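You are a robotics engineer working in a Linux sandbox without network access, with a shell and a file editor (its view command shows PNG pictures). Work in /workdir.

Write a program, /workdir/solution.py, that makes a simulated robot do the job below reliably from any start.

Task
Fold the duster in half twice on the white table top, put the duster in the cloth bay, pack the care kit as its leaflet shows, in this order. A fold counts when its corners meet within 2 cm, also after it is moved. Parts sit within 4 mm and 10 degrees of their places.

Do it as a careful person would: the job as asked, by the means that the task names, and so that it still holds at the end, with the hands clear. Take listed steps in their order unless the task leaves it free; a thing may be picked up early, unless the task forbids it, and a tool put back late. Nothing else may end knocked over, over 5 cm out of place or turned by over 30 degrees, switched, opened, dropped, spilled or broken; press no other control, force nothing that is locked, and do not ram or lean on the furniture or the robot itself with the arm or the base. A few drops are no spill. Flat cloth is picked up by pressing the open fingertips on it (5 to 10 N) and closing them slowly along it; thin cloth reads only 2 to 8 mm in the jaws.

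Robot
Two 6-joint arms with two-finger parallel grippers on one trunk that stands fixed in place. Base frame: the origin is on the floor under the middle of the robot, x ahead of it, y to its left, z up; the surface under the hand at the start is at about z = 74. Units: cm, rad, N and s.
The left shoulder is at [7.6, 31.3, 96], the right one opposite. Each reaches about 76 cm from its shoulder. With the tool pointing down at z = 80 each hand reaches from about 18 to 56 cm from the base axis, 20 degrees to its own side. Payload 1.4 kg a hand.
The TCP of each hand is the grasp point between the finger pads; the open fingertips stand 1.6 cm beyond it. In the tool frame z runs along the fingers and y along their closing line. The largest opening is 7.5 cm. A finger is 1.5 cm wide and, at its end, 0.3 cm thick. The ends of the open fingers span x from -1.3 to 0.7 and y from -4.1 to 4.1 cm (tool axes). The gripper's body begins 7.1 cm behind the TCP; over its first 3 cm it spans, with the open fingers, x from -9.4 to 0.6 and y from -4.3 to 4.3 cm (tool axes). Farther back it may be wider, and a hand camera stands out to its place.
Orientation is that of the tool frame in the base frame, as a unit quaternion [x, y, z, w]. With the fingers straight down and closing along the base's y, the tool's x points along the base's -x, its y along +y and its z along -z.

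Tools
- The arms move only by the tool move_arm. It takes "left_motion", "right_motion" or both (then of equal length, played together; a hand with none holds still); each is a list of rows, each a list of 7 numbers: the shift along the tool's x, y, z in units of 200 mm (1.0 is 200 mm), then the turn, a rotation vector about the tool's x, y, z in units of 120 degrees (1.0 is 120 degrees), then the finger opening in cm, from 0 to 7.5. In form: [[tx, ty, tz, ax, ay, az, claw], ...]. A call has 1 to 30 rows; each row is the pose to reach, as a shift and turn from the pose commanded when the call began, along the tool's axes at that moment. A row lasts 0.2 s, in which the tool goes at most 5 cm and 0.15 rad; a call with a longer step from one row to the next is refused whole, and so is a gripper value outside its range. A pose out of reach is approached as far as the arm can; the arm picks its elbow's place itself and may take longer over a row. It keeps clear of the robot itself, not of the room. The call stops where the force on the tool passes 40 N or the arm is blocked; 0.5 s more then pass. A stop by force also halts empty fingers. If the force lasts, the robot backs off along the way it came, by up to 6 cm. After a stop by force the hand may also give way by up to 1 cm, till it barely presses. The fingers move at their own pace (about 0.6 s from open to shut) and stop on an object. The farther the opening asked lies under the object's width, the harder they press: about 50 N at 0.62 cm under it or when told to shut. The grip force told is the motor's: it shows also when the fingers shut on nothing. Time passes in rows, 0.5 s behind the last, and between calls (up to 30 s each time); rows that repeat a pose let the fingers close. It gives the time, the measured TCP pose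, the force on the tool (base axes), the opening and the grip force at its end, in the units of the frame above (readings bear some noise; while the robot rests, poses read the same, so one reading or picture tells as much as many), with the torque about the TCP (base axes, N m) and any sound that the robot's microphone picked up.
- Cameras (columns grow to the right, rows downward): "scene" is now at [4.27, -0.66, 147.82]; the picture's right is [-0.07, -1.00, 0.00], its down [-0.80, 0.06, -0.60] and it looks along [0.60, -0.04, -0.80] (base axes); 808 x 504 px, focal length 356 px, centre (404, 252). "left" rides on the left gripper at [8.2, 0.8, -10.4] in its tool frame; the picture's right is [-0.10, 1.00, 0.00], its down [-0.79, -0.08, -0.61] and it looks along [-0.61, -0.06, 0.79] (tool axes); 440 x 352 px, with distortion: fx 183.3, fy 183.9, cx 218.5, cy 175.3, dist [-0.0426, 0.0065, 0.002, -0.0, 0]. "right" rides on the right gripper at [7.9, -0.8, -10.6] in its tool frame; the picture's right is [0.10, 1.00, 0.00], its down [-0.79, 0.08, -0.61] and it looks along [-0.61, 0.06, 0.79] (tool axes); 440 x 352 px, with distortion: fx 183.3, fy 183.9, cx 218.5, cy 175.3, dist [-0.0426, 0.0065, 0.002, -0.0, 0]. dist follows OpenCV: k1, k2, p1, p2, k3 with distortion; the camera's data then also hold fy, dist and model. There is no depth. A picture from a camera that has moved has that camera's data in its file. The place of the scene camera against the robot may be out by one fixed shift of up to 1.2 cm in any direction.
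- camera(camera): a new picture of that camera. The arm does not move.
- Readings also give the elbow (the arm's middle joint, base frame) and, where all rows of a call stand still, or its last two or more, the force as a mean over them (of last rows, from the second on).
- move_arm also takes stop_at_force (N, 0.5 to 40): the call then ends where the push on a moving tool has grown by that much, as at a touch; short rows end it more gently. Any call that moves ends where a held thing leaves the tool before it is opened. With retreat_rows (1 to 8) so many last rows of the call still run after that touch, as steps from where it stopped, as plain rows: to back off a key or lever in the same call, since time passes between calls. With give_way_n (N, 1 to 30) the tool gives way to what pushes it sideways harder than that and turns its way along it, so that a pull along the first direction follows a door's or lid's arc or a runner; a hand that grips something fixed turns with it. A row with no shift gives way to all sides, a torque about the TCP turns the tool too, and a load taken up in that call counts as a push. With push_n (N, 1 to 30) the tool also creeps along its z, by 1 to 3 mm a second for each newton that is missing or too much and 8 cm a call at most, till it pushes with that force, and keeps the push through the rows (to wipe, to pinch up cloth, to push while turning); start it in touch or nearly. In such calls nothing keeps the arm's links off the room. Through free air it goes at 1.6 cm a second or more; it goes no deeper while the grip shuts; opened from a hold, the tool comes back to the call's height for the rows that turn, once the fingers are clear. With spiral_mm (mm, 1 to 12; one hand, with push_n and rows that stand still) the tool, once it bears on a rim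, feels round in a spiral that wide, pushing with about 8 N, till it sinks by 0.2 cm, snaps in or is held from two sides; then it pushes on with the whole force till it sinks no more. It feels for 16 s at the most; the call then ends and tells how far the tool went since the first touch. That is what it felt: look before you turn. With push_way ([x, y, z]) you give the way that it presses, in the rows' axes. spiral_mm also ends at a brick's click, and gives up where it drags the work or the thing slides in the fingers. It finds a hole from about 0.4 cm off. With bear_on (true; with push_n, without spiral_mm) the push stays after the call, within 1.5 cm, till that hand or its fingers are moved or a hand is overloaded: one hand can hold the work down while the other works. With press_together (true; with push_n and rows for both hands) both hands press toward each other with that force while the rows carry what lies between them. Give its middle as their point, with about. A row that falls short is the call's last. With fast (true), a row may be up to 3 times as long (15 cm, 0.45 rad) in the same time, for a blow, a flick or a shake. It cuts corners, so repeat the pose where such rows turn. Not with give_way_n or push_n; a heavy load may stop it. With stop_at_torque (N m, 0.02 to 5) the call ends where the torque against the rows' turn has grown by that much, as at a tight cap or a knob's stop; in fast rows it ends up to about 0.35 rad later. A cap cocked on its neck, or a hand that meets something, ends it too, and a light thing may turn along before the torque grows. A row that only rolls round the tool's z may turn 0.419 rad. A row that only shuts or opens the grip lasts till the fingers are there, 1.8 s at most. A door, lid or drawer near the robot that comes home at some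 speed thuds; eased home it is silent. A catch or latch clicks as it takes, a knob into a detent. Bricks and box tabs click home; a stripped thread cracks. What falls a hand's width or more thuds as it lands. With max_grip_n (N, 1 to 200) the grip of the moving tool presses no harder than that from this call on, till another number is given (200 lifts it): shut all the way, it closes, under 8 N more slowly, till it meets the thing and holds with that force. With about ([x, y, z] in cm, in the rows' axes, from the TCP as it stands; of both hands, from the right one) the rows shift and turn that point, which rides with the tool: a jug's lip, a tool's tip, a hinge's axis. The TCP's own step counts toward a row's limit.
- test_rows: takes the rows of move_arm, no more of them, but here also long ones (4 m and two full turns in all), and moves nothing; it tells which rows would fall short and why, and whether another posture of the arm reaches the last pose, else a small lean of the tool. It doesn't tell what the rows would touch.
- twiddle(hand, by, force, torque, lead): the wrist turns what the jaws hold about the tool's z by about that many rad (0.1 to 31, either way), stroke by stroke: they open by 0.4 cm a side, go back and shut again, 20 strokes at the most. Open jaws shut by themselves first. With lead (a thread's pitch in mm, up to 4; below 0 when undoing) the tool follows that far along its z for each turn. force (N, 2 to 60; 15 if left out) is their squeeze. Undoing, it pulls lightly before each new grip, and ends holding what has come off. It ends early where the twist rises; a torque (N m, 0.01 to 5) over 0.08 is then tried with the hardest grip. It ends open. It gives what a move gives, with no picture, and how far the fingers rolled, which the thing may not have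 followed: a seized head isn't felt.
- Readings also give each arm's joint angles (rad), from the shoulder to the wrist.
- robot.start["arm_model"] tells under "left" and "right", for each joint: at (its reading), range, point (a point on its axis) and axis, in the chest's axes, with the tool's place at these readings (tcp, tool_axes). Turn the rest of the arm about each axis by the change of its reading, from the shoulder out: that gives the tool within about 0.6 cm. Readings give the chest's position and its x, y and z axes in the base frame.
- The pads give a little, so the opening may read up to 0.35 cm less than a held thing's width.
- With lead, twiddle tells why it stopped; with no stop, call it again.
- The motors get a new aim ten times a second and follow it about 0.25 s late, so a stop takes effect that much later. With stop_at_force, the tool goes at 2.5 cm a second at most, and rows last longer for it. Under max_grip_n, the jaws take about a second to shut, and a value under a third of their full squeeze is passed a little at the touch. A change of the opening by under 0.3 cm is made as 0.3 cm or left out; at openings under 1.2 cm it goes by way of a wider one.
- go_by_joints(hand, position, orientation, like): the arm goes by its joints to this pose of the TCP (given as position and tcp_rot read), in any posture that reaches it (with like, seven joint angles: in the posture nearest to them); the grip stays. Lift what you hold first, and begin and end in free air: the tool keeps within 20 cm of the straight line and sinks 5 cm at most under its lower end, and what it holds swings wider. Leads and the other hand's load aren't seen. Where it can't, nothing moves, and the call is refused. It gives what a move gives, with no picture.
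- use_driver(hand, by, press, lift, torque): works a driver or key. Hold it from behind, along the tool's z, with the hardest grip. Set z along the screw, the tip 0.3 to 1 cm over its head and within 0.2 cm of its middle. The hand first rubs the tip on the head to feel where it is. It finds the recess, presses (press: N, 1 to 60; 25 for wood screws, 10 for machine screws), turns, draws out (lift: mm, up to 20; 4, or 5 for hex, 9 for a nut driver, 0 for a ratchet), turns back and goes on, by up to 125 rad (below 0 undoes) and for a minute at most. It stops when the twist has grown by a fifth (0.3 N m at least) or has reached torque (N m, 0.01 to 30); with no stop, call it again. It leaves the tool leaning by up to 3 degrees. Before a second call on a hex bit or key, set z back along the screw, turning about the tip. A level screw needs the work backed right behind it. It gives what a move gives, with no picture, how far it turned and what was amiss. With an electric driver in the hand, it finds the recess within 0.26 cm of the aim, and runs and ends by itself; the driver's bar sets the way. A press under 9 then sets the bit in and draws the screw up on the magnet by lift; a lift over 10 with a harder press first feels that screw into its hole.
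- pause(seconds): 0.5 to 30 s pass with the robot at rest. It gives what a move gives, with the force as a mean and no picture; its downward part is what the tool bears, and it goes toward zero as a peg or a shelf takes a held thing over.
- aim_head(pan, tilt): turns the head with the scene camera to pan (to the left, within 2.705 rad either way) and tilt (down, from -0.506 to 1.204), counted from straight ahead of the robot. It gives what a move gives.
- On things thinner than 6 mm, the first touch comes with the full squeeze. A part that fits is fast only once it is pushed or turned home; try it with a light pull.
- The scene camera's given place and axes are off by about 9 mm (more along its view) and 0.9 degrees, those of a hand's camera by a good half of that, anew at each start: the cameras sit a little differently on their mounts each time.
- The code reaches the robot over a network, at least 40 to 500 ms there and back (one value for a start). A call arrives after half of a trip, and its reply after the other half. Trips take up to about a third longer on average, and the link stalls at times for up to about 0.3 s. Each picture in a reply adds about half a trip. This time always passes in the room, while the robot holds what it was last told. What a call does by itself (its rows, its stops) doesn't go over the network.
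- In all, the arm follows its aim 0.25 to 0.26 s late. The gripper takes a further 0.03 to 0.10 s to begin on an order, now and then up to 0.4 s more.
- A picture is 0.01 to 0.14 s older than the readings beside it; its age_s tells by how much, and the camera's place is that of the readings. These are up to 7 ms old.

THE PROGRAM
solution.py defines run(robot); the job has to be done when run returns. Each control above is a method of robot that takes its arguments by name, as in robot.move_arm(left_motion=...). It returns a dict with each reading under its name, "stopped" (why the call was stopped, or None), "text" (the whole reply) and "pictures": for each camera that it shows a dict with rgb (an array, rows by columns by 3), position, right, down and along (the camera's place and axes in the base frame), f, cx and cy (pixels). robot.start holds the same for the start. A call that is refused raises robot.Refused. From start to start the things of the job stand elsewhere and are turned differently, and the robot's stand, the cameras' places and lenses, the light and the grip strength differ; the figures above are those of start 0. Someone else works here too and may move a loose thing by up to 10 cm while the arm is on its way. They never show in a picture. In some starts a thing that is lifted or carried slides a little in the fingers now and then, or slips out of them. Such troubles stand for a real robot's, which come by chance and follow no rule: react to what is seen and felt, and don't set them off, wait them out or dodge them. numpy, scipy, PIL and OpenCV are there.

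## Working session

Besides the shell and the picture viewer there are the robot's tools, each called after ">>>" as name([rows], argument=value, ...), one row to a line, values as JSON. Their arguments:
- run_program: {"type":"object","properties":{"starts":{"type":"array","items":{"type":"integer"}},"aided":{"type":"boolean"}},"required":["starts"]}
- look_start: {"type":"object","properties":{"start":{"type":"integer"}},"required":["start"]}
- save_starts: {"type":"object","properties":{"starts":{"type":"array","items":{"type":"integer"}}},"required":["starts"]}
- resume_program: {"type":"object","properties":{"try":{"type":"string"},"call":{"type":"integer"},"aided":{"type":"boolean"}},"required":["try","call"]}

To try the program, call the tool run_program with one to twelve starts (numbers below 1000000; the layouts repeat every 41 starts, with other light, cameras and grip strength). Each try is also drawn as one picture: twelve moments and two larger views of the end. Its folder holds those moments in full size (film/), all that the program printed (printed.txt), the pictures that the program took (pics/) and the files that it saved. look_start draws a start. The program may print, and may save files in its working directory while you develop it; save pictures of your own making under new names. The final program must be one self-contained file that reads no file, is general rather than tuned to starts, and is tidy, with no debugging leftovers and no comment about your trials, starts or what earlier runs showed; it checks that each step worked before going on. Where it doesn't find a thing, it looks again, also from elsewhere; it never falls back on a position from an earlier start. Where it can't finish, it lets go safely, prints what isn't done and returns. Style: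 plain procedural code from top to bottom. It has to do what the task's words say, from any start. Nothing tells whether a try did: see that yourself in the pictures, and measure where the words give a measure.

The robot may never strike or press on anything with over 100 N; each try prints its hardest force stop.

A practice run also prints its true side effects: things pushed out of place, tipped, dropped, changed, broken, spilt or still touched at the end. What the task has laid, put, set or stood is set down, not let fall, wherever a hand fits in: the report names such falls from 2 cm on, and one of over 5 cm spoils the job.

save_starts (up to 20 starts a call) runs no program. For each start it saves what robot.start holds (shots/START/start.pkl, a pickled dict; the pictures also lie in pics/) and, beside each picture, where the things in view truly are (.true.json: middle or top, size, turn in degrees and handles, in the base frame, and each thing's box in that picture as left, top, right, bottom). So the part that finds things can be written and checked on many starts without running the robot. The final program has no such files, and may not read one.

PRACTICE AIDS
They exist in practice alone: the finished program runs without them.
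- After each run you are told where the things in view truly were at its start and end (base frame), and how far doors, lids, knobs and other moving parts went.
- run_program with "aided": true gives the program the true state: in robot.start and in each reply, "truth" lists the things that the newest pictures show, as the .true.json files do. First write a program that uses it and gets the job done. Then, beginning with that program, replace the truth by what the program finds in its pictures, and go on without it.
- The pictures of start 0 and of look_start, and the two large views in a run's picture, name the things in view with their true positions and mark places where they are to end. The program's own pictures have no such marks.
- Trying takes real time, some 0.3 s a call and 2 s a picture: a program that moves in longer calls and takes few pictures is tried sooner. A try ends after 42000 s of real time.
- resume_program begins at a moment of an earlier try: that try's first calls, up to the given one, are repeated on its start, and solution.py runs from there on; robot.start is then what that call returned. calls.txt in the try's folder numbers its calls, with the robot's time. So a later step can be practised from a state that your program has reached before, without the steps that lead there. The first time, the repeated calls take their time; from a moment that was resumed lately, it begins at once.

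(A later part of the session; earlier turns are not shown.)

```bash
cd /workdir/dev && sed -n 790,1109p e_cloth.py
```

```text
    """Presses both hands on the duster that is folded once and turns it till it points ahead, clear of the leaflet."""
    middle, first, _, _ = rectangle_of(outline)
    beside_leaflet = S["table"][1] + 56 - S["table"][0] if S["table"][0] < 54 else -math.inf
    goal, frames = np.array([max(49.0, S["zone"][0] + 17), np.clip(beside_leaflet, -1.5, 8.0)]), []
    for share in [0] * 5 + list(np.linspace(0, 1, 20)) + [1] * 2:
        angle, centre = first - share * (first + 0.08 * np.sign(first)), middle + share * (goal - middle)
        frames.append({hand: holding(hand, centre - side * 9 * heading(angle), 0.5, rot([-0.3 * side * math.cos(angle), 0, 0])
                                     @ tool(angle + 0.455 - 0.925 * side)) for hand, side in SIDE.items()})
    S["grip"].update({hand: 0.0 for hand in SIDE})
    approach({hand: raised(pose, 4.0) for hand, pose in frames[0].items()})
    if play(rows_through([{hand: (*raised(pose, up), 0.0) for hand, pose in frames[0].items()} for up in (1.5, 0.3, 0.3)], 2.0)):
        press([{hand: (p - at(give_of(hand, (p, R)), 0) * min(k / 4, 1), R, 0.0) for hand, (p, R) in frame.items()}
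               for k, frame in enumerate(frames)], 4)
    travel({hand: [(S["aim"][hand][0] + [0, side, 3.0], S["aim"][hand][1])] for hand, side in SIDE.items()}, 2.0)


def at_hem(ahead, trail, pitch):
    return rot(at(left_of(ahead) * trail, 0)) @ tool(angle_of(ahead) - math.pi / 2, pitch)


def at_crease(ahead, trail, yaw):
    return rot(at(left_of(ahead) * trail, 0)) @ rot(at(0.45 * ahead, 0)) @ tool(angle_of(ahead) + yaw)


def take_both_layers(corners, ahead):
    """Takes the near end of the strip. A scoop would leave the lower of the two loose corners lying. So the right hand
    lifts the crease, and the left one slides a finger under both hems beside the corners that still lie."""
    def crease_up(share):
        spot = crease + share ** 2 * (3.0 * ahead + 3.0 * along)
        return holding("right", spot, 8.4 * share, at_crease(ahead, 0.4 * share ** 2, 0.0), ahead)

    def under_hem(depth, height, opening=6.0):
        R = at_hem(ahead, -0.6, 0.6)
        lower_tip = at(corner + depth * ahead - 3.7 * along, TABLE_Z + height) + behind
        return lower_tip + R[:, 1] * np.sign(R[:2, 1] @ ahead) * opening / 2 - R @ TIP, R, float(opening)

    along, corner, behind = left_of(ahead), corners["left"]["tip"], np.zeros(3)
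    hold = corner_hold("right", corners["right"], 1, 0.12, 2.7, 2.6)
    if hold is None:
        raise LostHold
    corner = corner + take_up({"right": hold}, layers=2)["right"]["corner"]["tip"] - corners["right"]["tip"]
    crease, S["grip"]["left"] = tip_of("right")[:2], 6.0
    carry_cloth({"right": [crease_up(share) for share in (0.35, 0.6, 0.8, 1, 1)]}, 1.0)
    outline = see_cloth("tent")
    moved = max(outline[np.linalg.norm(outline - corner, axis=1) < 5], default=corner,
                key=lambda point: point @ (0.38 * along - 0.92 * ahead)) - corner
    corner = corner + along * (moved @ along) + ahead * np.clip(moved @ ahead - 0.55, -2.0, 0.6)
    print("TENT", (corner - corners["left"]["tip"]) @ np.array([ahead, along]).T, tr() and sorted([((np.array(c[:2]) + gauge() - corner) @ np.array([ahead, along]).T).round(1).tolist() for c in tr()[0]], key=norm)[:2])  # DEV
    p, R, _ = under_hem(-1.5, 4.0)
    approach({"left": (p + at(5 * along, 0), R)})
    play(rows_through([{"left": under_hem(-1.5, height)} for height in (3.5, 2.0, 2.0, 2.0)], 1.0))
    behind = lag_of("left", 1.5)
    print("behind", behind); show("ready", ahead)  # DEV
    play(rows_through([{"left": under_hem(depth, 1.1)} for depth in (-0.7, 1.6, 1.6)], 0.8))
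    show("in", ahead)  # DEV
    for height in (1.1, 1.6):
        if play([{"left": under_hem(1.6, height, opening)} for opening in (*np.arange(gap("left"), 0.6, -0.4), 0, 0, 0)]):
            break
    show("shut", ahead)  # DEV
    if not all(map(has_cloth, SIDE)) or not 0.185 * (S["losses"] < 2) < gap("left") < 0.3:
        play(rows_through([{"left": under_hem(-3, 4.0, 3.0)}], 0.5))
        travel({"right": [crease_up(share) for share in (0.8, 0.6, 0.4, 0.15)]}, 1.0)
        raise LostHold


def with_strip(corner, span, stations):
    """The ways of the hands that hold the strip's end, through stations: how far short of this far left corner, how
    high, and how much the fingers trail. The twist of the crease in the right hand takes up some cloth."""
    ahead = heading(angle_of(corner["inward"]) + 0.75 * math.pi)
    twist = max(-1.1, -1.2 - angle_of(ahead))
    left = corner["tip"] - 4.2 * left_of(ahead)
    right = left - span * left_of(ahead)
    return {"left": [holding("left", left - short * ahead, height, at_hem(ahead, trail, 0.3), ahead)
                     for short, height, trail in stations],
            "right": [holding("right", right - short * ahead, 0.85 * height, at_crease(ahead, max(trail, 0.4), twist), ahead)
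                      for short, height, trail in stations]}


def second_fold(outline):
    """Folds the strip into a square: takes its near end, draws the strip into reach, and lays that end on the far one."""
    middle, angle, length, width = rectangle_of(outline)
    ahead = heading(angle)
    corners = end_corners(middle - ahead * length / 2, -ahead, width)
    set_layers(ahead); S["P0"] = corners["left"]["tip"]; print("START", layers(ahead))  # DEV
    take_both_layers(corners, ahead)
    S["askew"], span = True, norm(tip_of("left") - tip_of("right")) + TAUT
    drawn = max(42.0, S["zone"][0] + 14) - corners["left"]["tip"][0]
    far = {"tip": corners["left"]["tip"] + drawn * ahead, "inward": heading(angle - 0.75 * math.pi), "legs": 4.75}
    carry_cloth(with_strip(far, span, [(drawn - 4, 6.5, -0.2), (13, 12.5, 0), (18.5, 15.8, 0)]), 1.5)
    for reach, stations in ((7.0, [(16, 11.8, 0), (12, 10.2, 0.1), (8.5, 7.6, 0.35)]), (2.5, [(4.7, 4.2, TRAIL)] * 2),
                            (1.5, [(2.4, 2.4, TRAIL)] + [(2.2, 1.4, TRAIL)] * 2)):
        show("lay", ahead)  # DEV
        far["tip"] = (corner_in(look("left"), far, reach, CLOTH_Z + 0.3) or far)["tip"]
        behind = lag_of("left", 3.0)[:2] * [0, 1]
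        carry_cloth(with_strip(dict(far, tip=far["tip"] + behind), span, stations), 1.3)
    show("down", ahead)  # DEV
    open_along(ahead, [(0.8, 0.4, 0), (1.6, 1, 0), (2.4, 1.6, 0), (3.2, 2.2, 0.2), (4, 3, 0.6), (4, 3.5, 1.6), (4, 3.8, 3), (4, 3.8, 4)])
    S.update({"folds": 2, "open corner": angle_of(-far["inward"])})
    keep(look("left"), "Lreleased"); print("RELEASED", layers(ahead))  # DEV
    withdraw(["right"])
    S["askew"] = not layers_meet({"left": far}, 2.05)


# ---------------------------------------------------------------- putting the duster in the bay

# The way of the fingers that tow the duster over the rim: x and y from the middle of the bay, and the height.
TOWING = [(-9.2, 14.5, 6), (-7.6, 10.7, 7), (-5.6, 6.9, 6.5), (-1.8, 1.1, 5.2), (1.2, -2.2, 3.4), (5.5, -5.9, 1.6)]


def diagonal_of(outline):
    """The middle of the folded duster, and the way from there to its open corner."""
    middle, angle, length, width = rectangle_of(outline)
    S["open corner"] += wrap(angle + math.pi / 4 - S["open corner"], math.pi / 2)
    out = heading(S["open corner"])
    return middle, out * (width + length) / math.sqrt(8)


def from_bay(x, y):
    return placed(np.array([BAY_X + x, y, 0]), S["caddy"])[:2]


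def beside_bay():
    """Where the middle of the folded duster lies before it is towed into the bay."""
    return np.maximum(from_bay(-14, 24.5), [27.0, -math.inf])


def turn_to_bay():
    """How far the folded duster has to turn for the corner where its creases meet to point at the bay."""
    return wrap(angle_of(S["caddy"][1][:, 0]) + 2.21 - S["open corner"])


def is_beside_bay(outline):
    middle, _ = diagonal_of(outline)
    return norm(middle - beside_bay()) < 4.5 and abs(turn_to_bay()) < 0.4


def slide_to_bay(outline):
    """Presses the open fingertips on the folded duster and slides it beside the bay."""
    middle, diagonal = diagonal_of(outline)
    turn = turn_to_bay()
    poses = [holding("right", middle + share * (beside_bay() - middle), 0.7,
                     tool(bearing("right", (middle + beside_bay()) / 2) + turn * (share - 0.5)))
             for share in list(np.linspace(0, 1, 27)) + [1] * 3]
    S["grip"]["right"] = 7.0
    approach({"right": raised(poses[0], 4.0)})
    if play(rows_through([{"right": (*raised(poses[0], up), 7.0)} for up in (1.5, 0.5, 0.5)], 2.0)):
        bear_evenly({"right": poses[0]}, 4)
        p0, R0 = S["aim"]["right"]
        press([{"right": (p + p0 - poses[0][0], R0 @ poses[0][1].T @ R, 7.0)} for p, R in poses], 4)
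        S["open corner"] += turn
    st("right", "slid")  # DEV
    straight("right", *raised(S["aim"]["right"], 5.0), step=1.5)


def stow(outline):
    """Scoops up the corner where both creases meet, which holds all layers alike, and tows the duster into the bay."""
    middle, diagonal = diagonal_of(outline)
    inward, depth = unit(diagonal), 5.0
    hold = hold_at("right", middle - diagonal + inward * (depth - OUTSIDE) / 2,
                   angle_of(inward) - math.pi / 2 + np.array([0, 0.2, -0.2, -0.4]), 0.1, depth + OUTSIDE,
                   {"tip": middle - diagonal, "inward": inward}, inward)
    if hold is None:
        raise LostHold
    R, turn = take_up({"right": hold}, 8, 4)["right"]["pose"][1], turn_to_bay() + 0.1
    watch("right", "got"); print("GOT", layers(heading(S["open corner"] - math.pi / 4)))  # DEV
    way = [holding("right", tip_of("right")[:2] - 2 * inward, 3.0, R)]
    way += [holding("right", from_bay(x, y), height, rot([0, 0, turn]) @ R) for x, y, height in TOWING]
    carry_cloth({"right": way}, 1.3)
    S.update({"folds": 3, "open corner": S["open corner"] + turn})
    watch("right", "tow"); print("TOW", layers(heading(S["open corner"] - math.pi / 4)))  # DEV
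    steps = [(opening, 0.8 * opening, 0) for opening in (0.6, 1.2, 1.8, 2.4, 3, 3)] + [(3, 2.4, up) for up in (1.5, 3, 5, 7)]
    open_along(-heading(S["open corner"]), steps, ["right"])


def corner_views(corners):
    """Close pictures of these corners, from outside and from so low down that the edges of the layers show."""
    poses = {}
    for hand, corner in corners.items():
        spot = corner["tip"] + 6.5 * corner["inward"]
        yaw = bearing(hand, spot) + np.clip(wrap(angle_of(corner["inward"]) - bearing(hand, spot)), -1.7, 1.7)
        poses[hand] = holding(hand, spot, 2.4 + 8 * level_at(spot), tool(yaw, 0.62 - 0.5 * level_at(spot)))
        S["grip"][hand] = OPEN
    approach(poses)
    return {hand: look(hand) for hand in corners}


def edge_marks(light):
    """Where this even picture of a corner shows sharp lines; those along its rows or columns may be faint."""
    detail, marks = cv2.GaussianBlur(light, (0, 0), 1.5) - cv2.GaussianBlur(light, (0, 0), 3.2), 0
    for across, down, least in ((0.1, 0.1, 0.014), (12, 0.1, 0.011), (0.1, 12, 0.011)):
        drawn_out = cv2.GaussianBlur(detail, (0, 0), sigmaX=across, sigmaY=down)
        contrast = cv2.GaussianBlur(np.hypot(drawn_out, 3 * np.hypot(*np.gradient(drawn_out))), (0, 0), 1.5)
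        crest = contrast > 0.7 * cv2.dilate(contrast, np.ones((15, 15))) * (across != down)
        marks |= np.uint8(crest & (contrast > max(least, 2.6 * np.median(contrast[100:, 100:]))))
    _, labels, sizes, _ = cv2.connectedComponentsWithStats(marks)
    return marks * (sizes[:, 2:4].max(1) > 24)[labels]


def corner_patch(view, image, corner, z):
    """An even grid round a corner, with its rows and columns along the legs, and what the image shows there."""
    legs = np.array([heading(angle_of(corner["inward"]) + side * math.pi / 4) for side in (1, -1)])
    spots = corner["tip"] + np.dstack(np.meshgrid(*[np.arange(-2, 8, 0.05)] * 2)) @ legs
    return spots, sample(image, project(view, np.dstack([spots, np.full(spots.shape[:2], z)])))


def top_corner(view, corner, z):
    """The corner of the top layer: the nearest point to the outline's corner that can be reached from well inside
    without crossing an edge."""
    spots, light = corner_patch(view, np.log(np.float32(view["rgb"]) + 10) @ np.float32([0.4, 0.4, 0.2]), corner, z)
    smooth = cv2.erode(1 - edge_marks(light), np.ones((31, 31)), borderValue=0)
    smooth[:45] = smooth[:, :45] = 0
    labels = cv2.connectedComponents(smooth)[1]
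    inner = labels[140:, 140:]
    if not inner.any():
        return spots[-1, -1]
    top = cv2.dilate(np.uint8(labels == np.bincount(inner[inner > 0]).argmax()), np.ones((43, 43)))
    return spots[top > 0][np.linalg.norm(spots[top > 0] - corner["tip"], axis=1).argmin()]


def outer_tips(view, corner, z):
    """The tips of the layers that stick out at this corner."""
    spots, strength = corner_patch(view, cv2.GaussianBlur(view["tones"][..., :2].sum(2), (0, 0), 0.7), corner, z)
    cloth = np.uint8(strength >= 0.6 * np.median(strength[50:140, 50:140]) + 0.4 * np.median(strength[:25]))
    labels = cv2.connectedComponents(cv2.morphologyEx(cloth, cv2.MORPH_OPEN, np.ones((11, 11))))[1]
    cloth = np.uint8(labels == np.bincount(labels[50:140, 50:140].ravel()).argmax())
    outline = outline_along(max(cv2.findContours(cloth, cv2.RETR_EXTERNAL, cv2.CHAIN_APPROX_NONE)[0], key=len), spots)
    tips, inward = [], angle_of(corner["inward"])
    for side in (1, -1):
        on_leg = outline[(outline - corner["tip"]) @ heading(inward + side * math.pi / 4) < 0.45]
        tips.append(outline[(outline @ heading(inward + side * 0.44)).argmin()])
        tips.append(min(on_leg, key=lambda point: norm(point - corner["tip"]), default=corner["tip"]))
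    return tips


def layers_apart(corners):
    """How far apart the tips of the layers lie at these corners, and the corners as seen. The top layer may overhang
    and hide the others. On the table it was just laid on the given corners, which tells by how much; in the bay more
    than one tip has to show."""
    views, apart, seen = corner_views(corners), [], {}
    for hand, corner in corners.items():
        level = level_at(corner["tip"] + 5 * corner["inward"])
        view, z = views[hand], CLOTH_Z + 0.2 + level
        seen[hand] = corner_in(view, dict(corner, legs=6.0), 3.0, z)
        if seen[hand] is None:
            checked(hand, view, corners, None, None); oracle(99)  # DEV
            return math.inf, None
        tips = [top_corner(view, seen[hand], z), seen[hand]["tip"], *outer_tips(view, seen[hand], z)]
        apart += [norm(a - b) for a in tips for b in tips]
        if level == 0:
            apart.append(norm(tips[0] - corner["tip"]) - norm(tips[0] - tips[1]) + 0.7)
        elif max(apart) < 0.5:
            apart.append(math.inf)
        checked(hand, view, corners, seen[hand], tips)  # DEV
    oracle("%.1f" % max(apart))  # DEV
    return max(apart), seen


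def layers_meet(corners, limit):
    """Whether the layers lie less than limit apart at these corners; if it is close, after brushing them."""
    apart, seen = layers_apart(corners)
    if limit - 0.5 < apart < limit + 2:
        brush(seen, 6.0)
        apart, _ = layers_apart(corners)
    return apart < limit


def open_corner(outline):
    middle, diagonal = diagonal_of(outline)
    return {"tip": middle + diagonal, "inward": -unit(diagonal)}


def is_strip(outline):
    _, _, length, width = rectangle_of(outline)
    print("is_strip", width, length, area_of(outline) / (width * length))  # DEV
    return 13.9 < width < 15.7 and 28 < length < 31.5 and area_of(outline) > 0.9 * width * length


def is_square(outline):
    _, _, length, width = rectangle_of(outline)
    print("is_square", width, length, area_of(outline) / (width * length))  # DEV
    return 13.2 < width and length < 17 and area_of(outline) > 0.77 * width * length


def is_in_bay(outline):
    """Whether the head sees all of the duster within the bay's rim."""
    at_rim = outline + (HEAD[:2] - outline) * RIM_Z / (HEAD[2] - TABLE_Z)
    return np.abs(in_caddy_frame(at_rim) - [BAY_X, 0]).max() < BAY_HALF + 1.0


# ---------------------------------------------------------------- the cloth's place

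def choose_zone():
    """The middle of the near end of the patch of table on which the duster is spread."""
    x, y = S["table"]
    S["zone"] = np.array([max(25.0, x - 33), max(y + 1.5, -1.5)])
    S["felt table"] = {hand: TABLE_Z for hand in SIDE}


def in_zone(spots, extra=0.0):
    x, y = (spots - S["zone"]).T
    return (x < 40 + extra) & (y < 26 + extra)


def note_duster(outline):
    (x, y), sizes, angle = cv2.minAreaRect(np.float32(outline))
    S["duster"] = ((np.array([x, y, TABLE_Z]), rot([0, 0, math.radians(angle)])), np.append(sizes, 4.4) / 2, False)


def clear_zone():
    """Stands the parts that are in the duster's way farther to the left."""
    for _ in range(16):
        check_parts()
        extra = {name: 5.0 if name == "bottle" else PARTS[name]["size"][0] / 2 - 1 for name in S["parts"]}
        names = [name for name, pose in S["parts"].items() if in_zone(pose[0][:2], extra[name])]
        names.sort(key=lambda name: (name != "bottle", norm(S["parts"][name][0][:2] - BASE["left"][:2])))
        if not any(shift_part("left", name, S["zone"] + [8, 40], lambda spots: ~in_zone(spots, extra[name] + 1.5))
                   for name in names):
            print("zone left with", names)  # DEV
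            break
        park("left")
```

```bash
cd /workdir/dev; cat l2.py l3.py; cat x8.py; cat t36.py
```

```text
def lost():
    import traceback, sys
    print('LOST', gap('left'), gap('right'), [f.name for f in traceback.extract_tb(sys.exc_info()[2])][1:])

def each_round(outline):
    pickle.dump((outline, tr(), gauge()), open('o%03d.pkl' % _N[0], 'wb'))
    _, angle, _, _ = rectangle_of(outline)
    if S['last']['time'] > S.setdefault('limit', S['last']['time'] + LIMIT) + 300 * (S['folds'] > 0 and not S['askew']): raise Failed('time')
    if S['folds'] == 1 and abs(angle) <= 0.2: print('TURNED', strip_err(heading(angle + math.pi / 2))); mark('turned%d' % _N[0])
    if S['folds'] == 2: mark('packet%d' % _N[0]); print('PACKET')
    if S['folds'] == 3: mark('bay%d' % _N[0]); q = in_caddy_frame(outline) - [BAY_X, 0]; print('INBAY', is_in_bay(outline), q.min(0), q.max(0))

def checked(hand, view, corners, seen, tips):
    S['far'] = corners
    if S['folds'] == 1: S.pop('layers', None)
    sample_view(view, 'chk%d%s' % (S['folds'], hand), heading(S.get('open corner', 0) - math.pi / 4))
    print('MEASURE', S['folds'], hand, seen and '%.1f %.1f' % (max(norm(a - b) for a in tips for b in tips), norm(tips[0] - corners[hand]['tip'])))

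def oracle(meet):
    if S['folds'] == 1: print('FOLDED', strip_err(heading(0)), meet)
    print('VERDICT', S['folds'], meet, dists())
    return meet

LIMIT = 2700
PAT_PICS = ()

_la, _cz, _er = layers_meet, clear_zone, each_round
def layers_meet(c, limit):
    r = _la(c, limit)
    if S['folds'] == 3 and S['last']['time'] < 1700: print('AGAIN', r); return False
    return r

def clear_zone():
    _cz()
    for name, (p, R) in list(S['parts'].items()):
        if norm(p[:2] - BASE['left'][:2]) > 66:
            print('FARPART', name, shift_part("left", name, S["zone"] + [8, 40], lambda spots: ~in_zone(spots, 4.5))); park('left')

def each_round(outline):
    try: _er(outline)
    except Failed:
        S['packed'] = list(PARTS); raise

PAT_PICS = ('brush1', 'pressed')
def run(robot):
    resume(robot, '205_start70', 'edge33'); S['losses'] = 0
    withdraw(); outline = see_cloth('loop'); by_brush(outline, near_corners(outline))
    withdraw(); see_cloth('loop')
from t34 import *
exec(open('/workdir/dev/t35.py').read().split('rows=[]')[0])
rows=[];ims=[]
for f in sorted(sum((glob.glob('/workdir/runs/'+g) for g in sys.argv[1:]),[])):
    d=pickle.load(open(f,'rb')); S.update(d['S']); view=M.studied(d['view']); corner=d['S']['far'][view['name']]
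    if not d['truth']: continue
    z=M.CLOTH_Z+0.2+M.level_at(corner['tip']+5*corner['inward'])
    O=M.corner_in(view,dict(corner,legs=6.0),3.0,z); c=O or corner
    C=np.array(d['truth'][0])+M.at(d['gauge'],0); C=C[np.argsort(np.linalg.norm(C[:,:2]-c['tip'],axis=1))][:2 if 'chk1' in f else 4]
    name=f.split('runs/')[1][:-4].replace('start','')
    T=M.top_corner(view,c,z)
    try: OT=M.outer_tips(view,c,z)+[c['tip']]
    except ValueError: continue
    rows.append((dia(C),'%-24s true %.1f xy %.1f | T-O %.1f T-far %.1f dia %.1f fit %.2f'%(name,dia(C),dia(C[:,:2]),dia([T,c['tip']]),dia([T,corner['tip']]),dia([T]+OT),O['fit'] if O else 0)))
    im=crop(view,M.at(c['tip']+2*c['inward'],z),2.5,(310,260),[(M.at(q,z),(0,255,0)) for q in OT]+[(M.at(T,z),(0,0,255))]+[(q,(255,0,0)) for q in C]); cv2.putText(im,rows[-1][1][:42].replace('  ',''),(2,12),0,0.4,(255,255,255),1); ims.append((dia(C),im))
for r in sorted(rows): print(r[1])
sheet([i for _,i in sorted(ims,key=lambda a:a[0])],6)
```

```bash
cd /workdir/dev && ./mk.sh l2.py >/dev/null; time python3 t36.py '213*/v*chk3*.pkl' '205*/v*chk3*.pkl' 2>&1 | grep -v '^corner' | tail -50; cat t34.py t35.py | head -80; cat dbg4.py | head -80
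```

```text
213_101/v140_chk3right   true 0.4 xy 0.3 | T-O 0.6 T-far 0.9 dia 0.6 fit 0.71
213_91/v159_chk3right    true 0.5 xy 0.5 | T-O 0.3 T-far 0.9 dia 0.3 fit 0.80
213_99/v245_chk3right    true 0.8 xy 0.6 | T-O 0.7 T-far 0.5 dia 0.7 fit 0.75
205_63/v069_chk3right    true 0.8 xy 0.7 | T-O 0.9 T-far 0.7 dia 1.2 fit 0.70
213_95/v077_chk3right    true 0.9 xy 0.8 | T-O 0.7 T-far 0.7 dia 0.8 fit 0.78
213_95/v169_chk3right    true 0.9 xy 0.9 | T-O 0.5 T-far 0.5 dia 0.6 fit 0.78
213_99/v153_chk3right    true 0.9 xy 0.8 | T-O 1.0 T-far 0.9 dia 1.0 fit 0.80
213_109/v181_chk3right   true 1.0 xy 0.5 | T-O 0.9 T-far 0.9 dia 0.9 fit 0.83
205_63/v180_chk3right    true 1.0 xy 0.8 | T-O 0.8 T-far 0.7 dia 0.8 fit 0.66
213_109/v116_chk3right   true 1.1 xy 1.1 | T-O 0.7 T-far 0.9 dia 1.1 fit 0.80
213_104/v136_chk3right   true 1.3 xy 0.9 | T-O 0.5 T-far 1.2 dia 2.7 fit 0.76
205_61/v229_chk3right    true 1.3 xy 1.3 | T-O 1.2 T-far 1.4 dia 1.2 fit 0.82
213_104/v133_chk3right   true 1.5 xy 1.0 | T-O 0.6 T-far 1.3 dia 2.7 fit 0.76
213_99/v150_chk3right    true 1.6 xy 1.2 | T-O 1.4 T-far 1.1 dia 1.4 fit 0.72
213_112/v215_chk3right   true 1.7 xy 1.6 | T-O 1.1 T-far 1.5 dia 1.7 fit 0.80
205_59/v068_chk3right    true 1.7 xy 1.5 | T-O 1.4 T-far 1.4 dia 1.4 fit 0.73
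213_112/v218_chk3right   true 1.8 xy 1.7 | T-O 1.1 T-far 1.5 dia 1.6 fit 0.80
213_101/v070_chk3right   true 2.2 xy 2.2 | T-O 1.2 T-far 1.6 dia 1.2 fit 0.78
205_50/v178_chk3right    true 2.5 xy 1.8 | T-O 2.9 T-far 3.0 dia 2.9 fit 0.72
205_60/v152_chk3right    true 2.8 xy 2.8 | T-O 0.2 T-far 0.2 dia 0.3 fit 0.82
205_70/v105_chk3right    true 3.0 xy 2.7 | T-O 1.5 T-far 1.8 dia 2.8 fit 0.65
213_99/v076_chk3right    true 4.5 xy 4.5 | T-O 0.8 T-far 0.6 dia 0.9 fit 0.81
import sys,glob,pickle,cv2,math,json,re,numpy as np,importlib.util,os
os.chdir('/tmp')
spec=importlib.util.spec_from_file_location('sol2','/workdir/solution.py'); M=importlib.util.module_from_spec(spec); spec.loader.exec_module(M); S=M.S; M.print=lambda *a:None; M.keep=lambda *a,**k:None
np.set_printoptions(precision=1,suppress=True,linewidth=200)
def pic(run,t,name,g):
    L=[l.split() for l in open(run+'/calls.txt')]
    P=sorted((int(os.path.basename(f).split('_')[0]),f[:-4].split('_')[-1],f) for f in glob.glob(run+'/pics/*.png'))
    C=[float(l[1]) for l in L if l[3]=='camera']; n=min(len(C),len(P))
    f=[p[2] for p,tt in zip(P[-n:],C[-n:]) if tt<=t+0.06 and p[1]==name][-1]
    j=json.load(open(f[:-3]+'json')); j['rgb']=cv2.imread(f)[:,:,::-1].copy()
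    return M.studied(M.calibrated(dict(M.camera_of(j),name=name,gap=g)))
def cases():
    for f in sorted(glob.glob('/workdir/runs/*/v*chk2left.pkl')):
        run=os.path.dirname(f); k=sorted(glob.glob(run+'/v*chk2left.pkl')).index(f)
        L=open(run+'/log.txt').read().splitlines(); i=[i for i,l in enumerate(L) if 'CHK2LEFT' in l][k]
        td=[float(l.split()[0]) for l in L[:i] if 'SHOW down' in l]; tl=[float(l.split()[0]) for l in L[:i] if 'SHOW lay' in l]
        d=pickle.load(open(f,'rb'))
        if not td or not d['truth']: continue
        S.update(d['S']); C=np.array(d['truth'][0])[S['layers']]+M.at(d['gauge'],0); true=np.linalg.norm(C[:,None]-C,axis=2).max()
        yield dict(name=run.split('/')[-1].replace('start','')+'ab'[k%2],C=C,true=true,view=M.studied(d['view']),far=d['S']['far']['left'],down=pic(run,td[-1],'left',0.2),lay=pic(run,tl[-1],'left',0.2),txt=L[i].split('LEFT')[1])
def crop(view,spot,k=2.0,size=(230,190),pts=()):
    im=cv2.resize(view['rgb'][:,:,::-1],None,fx=k,fy=k,interpolation=cv2.INTER_CUBIC)
    for q,col in pts: cv2.circle(im,tuple(int(v) for v in (M.project(view,q)+.5)*k),2,col,-1)
    u=(M.project(view,spot)+.5)*k
    return cv2.getRectSubPix(im,size,(float(u[0]),float(u[1])))[::-1,::-1].copy()
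def sheet(ims,n):
    while len(ims)%n: ims.append(ims[0]*0)
    cv2.imwrite('/tmp/m.png',np.vstack([np.hstack(ims[i:i+n]) for i in range(0,len(ims),n)]))
if __name__=='__main__':
    ims=[]
    for c in cases():
        if c['true']>4.2: continue
        spot=M.at(c['C'][:,:2].mean(0)+1.5*c['far']['inward'],74.4)
        im=np.hstack([crop(c['down'],spot,1.7),crop(c['view'],spot,1.5,pts=[(q,(255,0,0)) for q in c['C']])])
        cv2.putText(im,c['name']+c['txt'],(2,12),0,0.38,(255,0,0),1); ims.append((c['true'],im))
    sheet([i for _,i in sorted(ims,key=lambda a:a[0])],4); print(len(ims))
from t34 import *
def tips(view,corner,z):
    legs=np.array([M.heading(M.angle_of(corner["inward"])+s*math.pi/4) for s in (1,-1)])
    spots=M.grid((-3,-3),(5,5),0.1)
    cov=M.sample(np.float32(M.cloth_mask(view,True)),M.project(view,np.column_stack([corner['tip']+spots@legs,np.full(len(spots),z)])),0)>0.5
    s=spots[cov]
    return [corner['tip']+s[(s@M.heading(a)).argmin()]@legs for a in (0.35,1.22)]
def dia(P): P=np.array(P); return np.linalg.norm(P[:,None]-P,axis=2).max()
rows=[];ims=[]
for c in cases():
    if c['true']>5 or c['name'] in('184_4b','171_1a'): continue
    z=M.CLOTH_Z+0.2; far=c['far']
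    F=M.corner_in(c['down'],far,2.5,z) or far
    O=M.corner_in(c['view'],dict(F,legs=6.0),3.0,z)
    if not O: print(c['name'],c['true'],None); continue
    T=M.top_corner(c['view'],O,z); FT=tips(c['down'],F,z); OT=tips(c['view'],O,z)
    A=np.array([M.heading(M.angle_of(-O["inward"])+s*math.pi/4) for s in (-1,1)]); rel=lambda P:((np.array(P)[...,:2]-c['C'][0,:2])@A.T).round(1).tolist()
    rows.append((c['true'],'%-8s true %.1f | T-O %.1f T-far %.1f T-F %.1f dia(T,OT) %.1f dia(T,O,F) %.1f dia(T,OT,F) %.1f all %.1f fit %.2f %.2f| F %s FT %s OT %s T %s'%(c['name'],c['true'],dia([T,O['tip']]),dia([T,far['tip']]),dia([T,F['tip']]),dia([T]+OT),dia([T,O['tip'],F['tip']]),dia([T,F['tip']]+OT),dia([T]+OT+FT),O['fit'],F.get('fit',0),rel(F['tip']),rel(FT),rel(OT),rel(T))))
for r in sorted(rows): print(r[1])

def uvz(p):
    O, U = S['frame']
    q = np.atleast_2d(p) - at(O, 74)
    return np.stack([q[:, :2] @ U, q[:, :2] @ -left_of(U), q[:, 2]], 1).round(1).tolist()

def state(tag):
    if not tr(): return
    C = np.array(tr()[0])[S['layers']] + at(gauge(), 0)
    print(tag, uvz(C), 'L', uvz(tip_of('left')), gap('left'), 'max', max(dists()))

def set_layers(U):
    C = np.array(tr()[0]); o = np.argsort(C[:, :2] @ U); far, near = list(o[2:]), list(o[:2])
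    mate = {f: next((n for n in near if (n - f) % 2), near[0]) for f in far}
    far.sort(key=lambda f: C[f, 2] + C[mate[f], 2])
    S['layers'] = [far[0], far[1], mate[far[1]], mate[far[0]]]

def samples2(tag, O=None, U=None):
    keep(look('left'), 'f2' + tag)
    if O is not None:
        S['frame'] = (O, U); set_layers(U)
    state(tag.upper())

def packet_views(outline):
    middle, diagonal = diagonal_of(outline)
    U = heading(S['open corner'] + math.pi / 4); V = -left_of(U); S['far'] = (middle, diagonal, outline)
    S['grip']['left'] = OPEN
    for k, (tag, u, v, z, yaw, pitch) in enumerate((('pktop', 3, 0, 6.5, 0, 0.15), ('pklow', 3.5, 1, 2.8, 0, 0.45), ('pkcorner', 5.4, 5.4, 3, -0.785, 0.15))):
        pose = holding('left', middle + u * U + v * V, z, tool(angle_of(-U) + yaw, pitch))
        if clearance(placed(hand_points(OPEN), pose), obstacles(('duster',))) > 0.5:
            travel({'left': [pose]}) if k else go_over('left', pose)
            sample_view(look('left'), tag, U)
    withdraw(['left'])

def samples1(end, ahead):
    S.pop('layers', None); S['ahead'] = ahead; S['far'] = (end, ahead)
    S['grip'].update(left=OPEN, right=OPEN)
    travel(facing(end, ahead, 25, [(2, 4.0)] * 2))
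    for hand in SIDE: sample_view(look(hand), 'one' + hand, ahead)
    print('FOLDED', strip_err(ahead))


def hanging(tag, hands):
    keep(picture('scene'), 'hang' + tag)
    if tr():
        C = np.array(tr()[0]) + at(gauge(), 0)
        print('HANG', tag, len(hands), 'below', (tip_of(list(hands)[0])[2] - C[:, 2]).round(1), dists())

def patted(tag, corners, levels):
    for hand, corner in corners.items():
        if tag in PAT_PICS: keep(look(hand), 'pat' + tag + hand)
        A = np.array([[*corner['inward'], 0], [*left_of(corner['inward']), 0], [0, 0, 1]])
        print('   pat', tag, hand, (tip_of(hand) - at(corner['tip'], levels[hand])) @ A.T, S['last'][hand + '_ft_force'],
              tag in PAT_PICS and tr() and [((np.array(c) + at(gauge() - corner['tip'], -74.1)) @ A.T).round(1).tolist() for c in tr()[0] if norm(c[:2] - corner['tip']) < 12])


def more_views(hand, corner):
    S['far'] = {hand: corner}; S['grip'][hand] = OPEN; lv = level_at(corner['tip'] + 5 * corner['inward'])
    for k, (inside, height, pitch) in enumerate(((6.5, 2.4 + 8 * lv, 0.62 - 0.5 * lv), (8, 2.2 + 3 * lv, 0.15), (7, 2.2 + 3 * lv, -0.3))):
        spot = corner['tip'] + inside * corner['inward']
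        yaw = bearing(hand, spot) + np.clip(wrap(angle_of(corner["inward"]) - bearing(hand, spot)), -1.7, 1.7)
        pose = holding(hand, spot, height, tool(yaw, pitch))
        travel({hand: [pose] * 2}) if k else approach({hand: pose})
        sample_view(look(hand), 'mv%d_%d%s' % (k, S['folds'], hand), heading(S.get('open corner', 0) - math.pi / 4))


def samples3(tag):
    for hand in SIDE: keep(look(hand), 'sq' + tag + hand)
    print('SQ', tag, layers(heading(0)), gap('left'), gap('right'), tip_of('left'), tip_of('right'), tr() and tr()[0][S['layers'][0]])

def tent(tag, ahead):
    sample_view(look('left'), 'tent' + tag, ahead) if tag == 'raised' else keep(look('left'), 'tent' + tag)
    if tag in ('raised', 'up'): keep(look('right'), 'tentR' + tag)
    if tr():
        A = np.array([[*ahead, 0], [*-left_of(ahead), 0], [0, 0, 1]]); O = at(tip_of('left')[:2], 74)
        C = np.array(tr()[0])[S['layers']] + at(gauge(), 0)
        print('TENT', tag, 'top/bottom', ((C[2:] - O) @ A.T).round(1).tolist(), 'tipz %.2f' % (tip_of('left')[2] - 74), 'K', ((tip_of('right') - O) @ A.T).round(1), 'F', S['last']['left_ft_force'][2], gap('left'), gap('right'), 'far', C[0].round(1))

def near_corner3(p):
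    if not tr(): return
real	0m5.206s
user	0m4.522s
sys	0m0.735s
```

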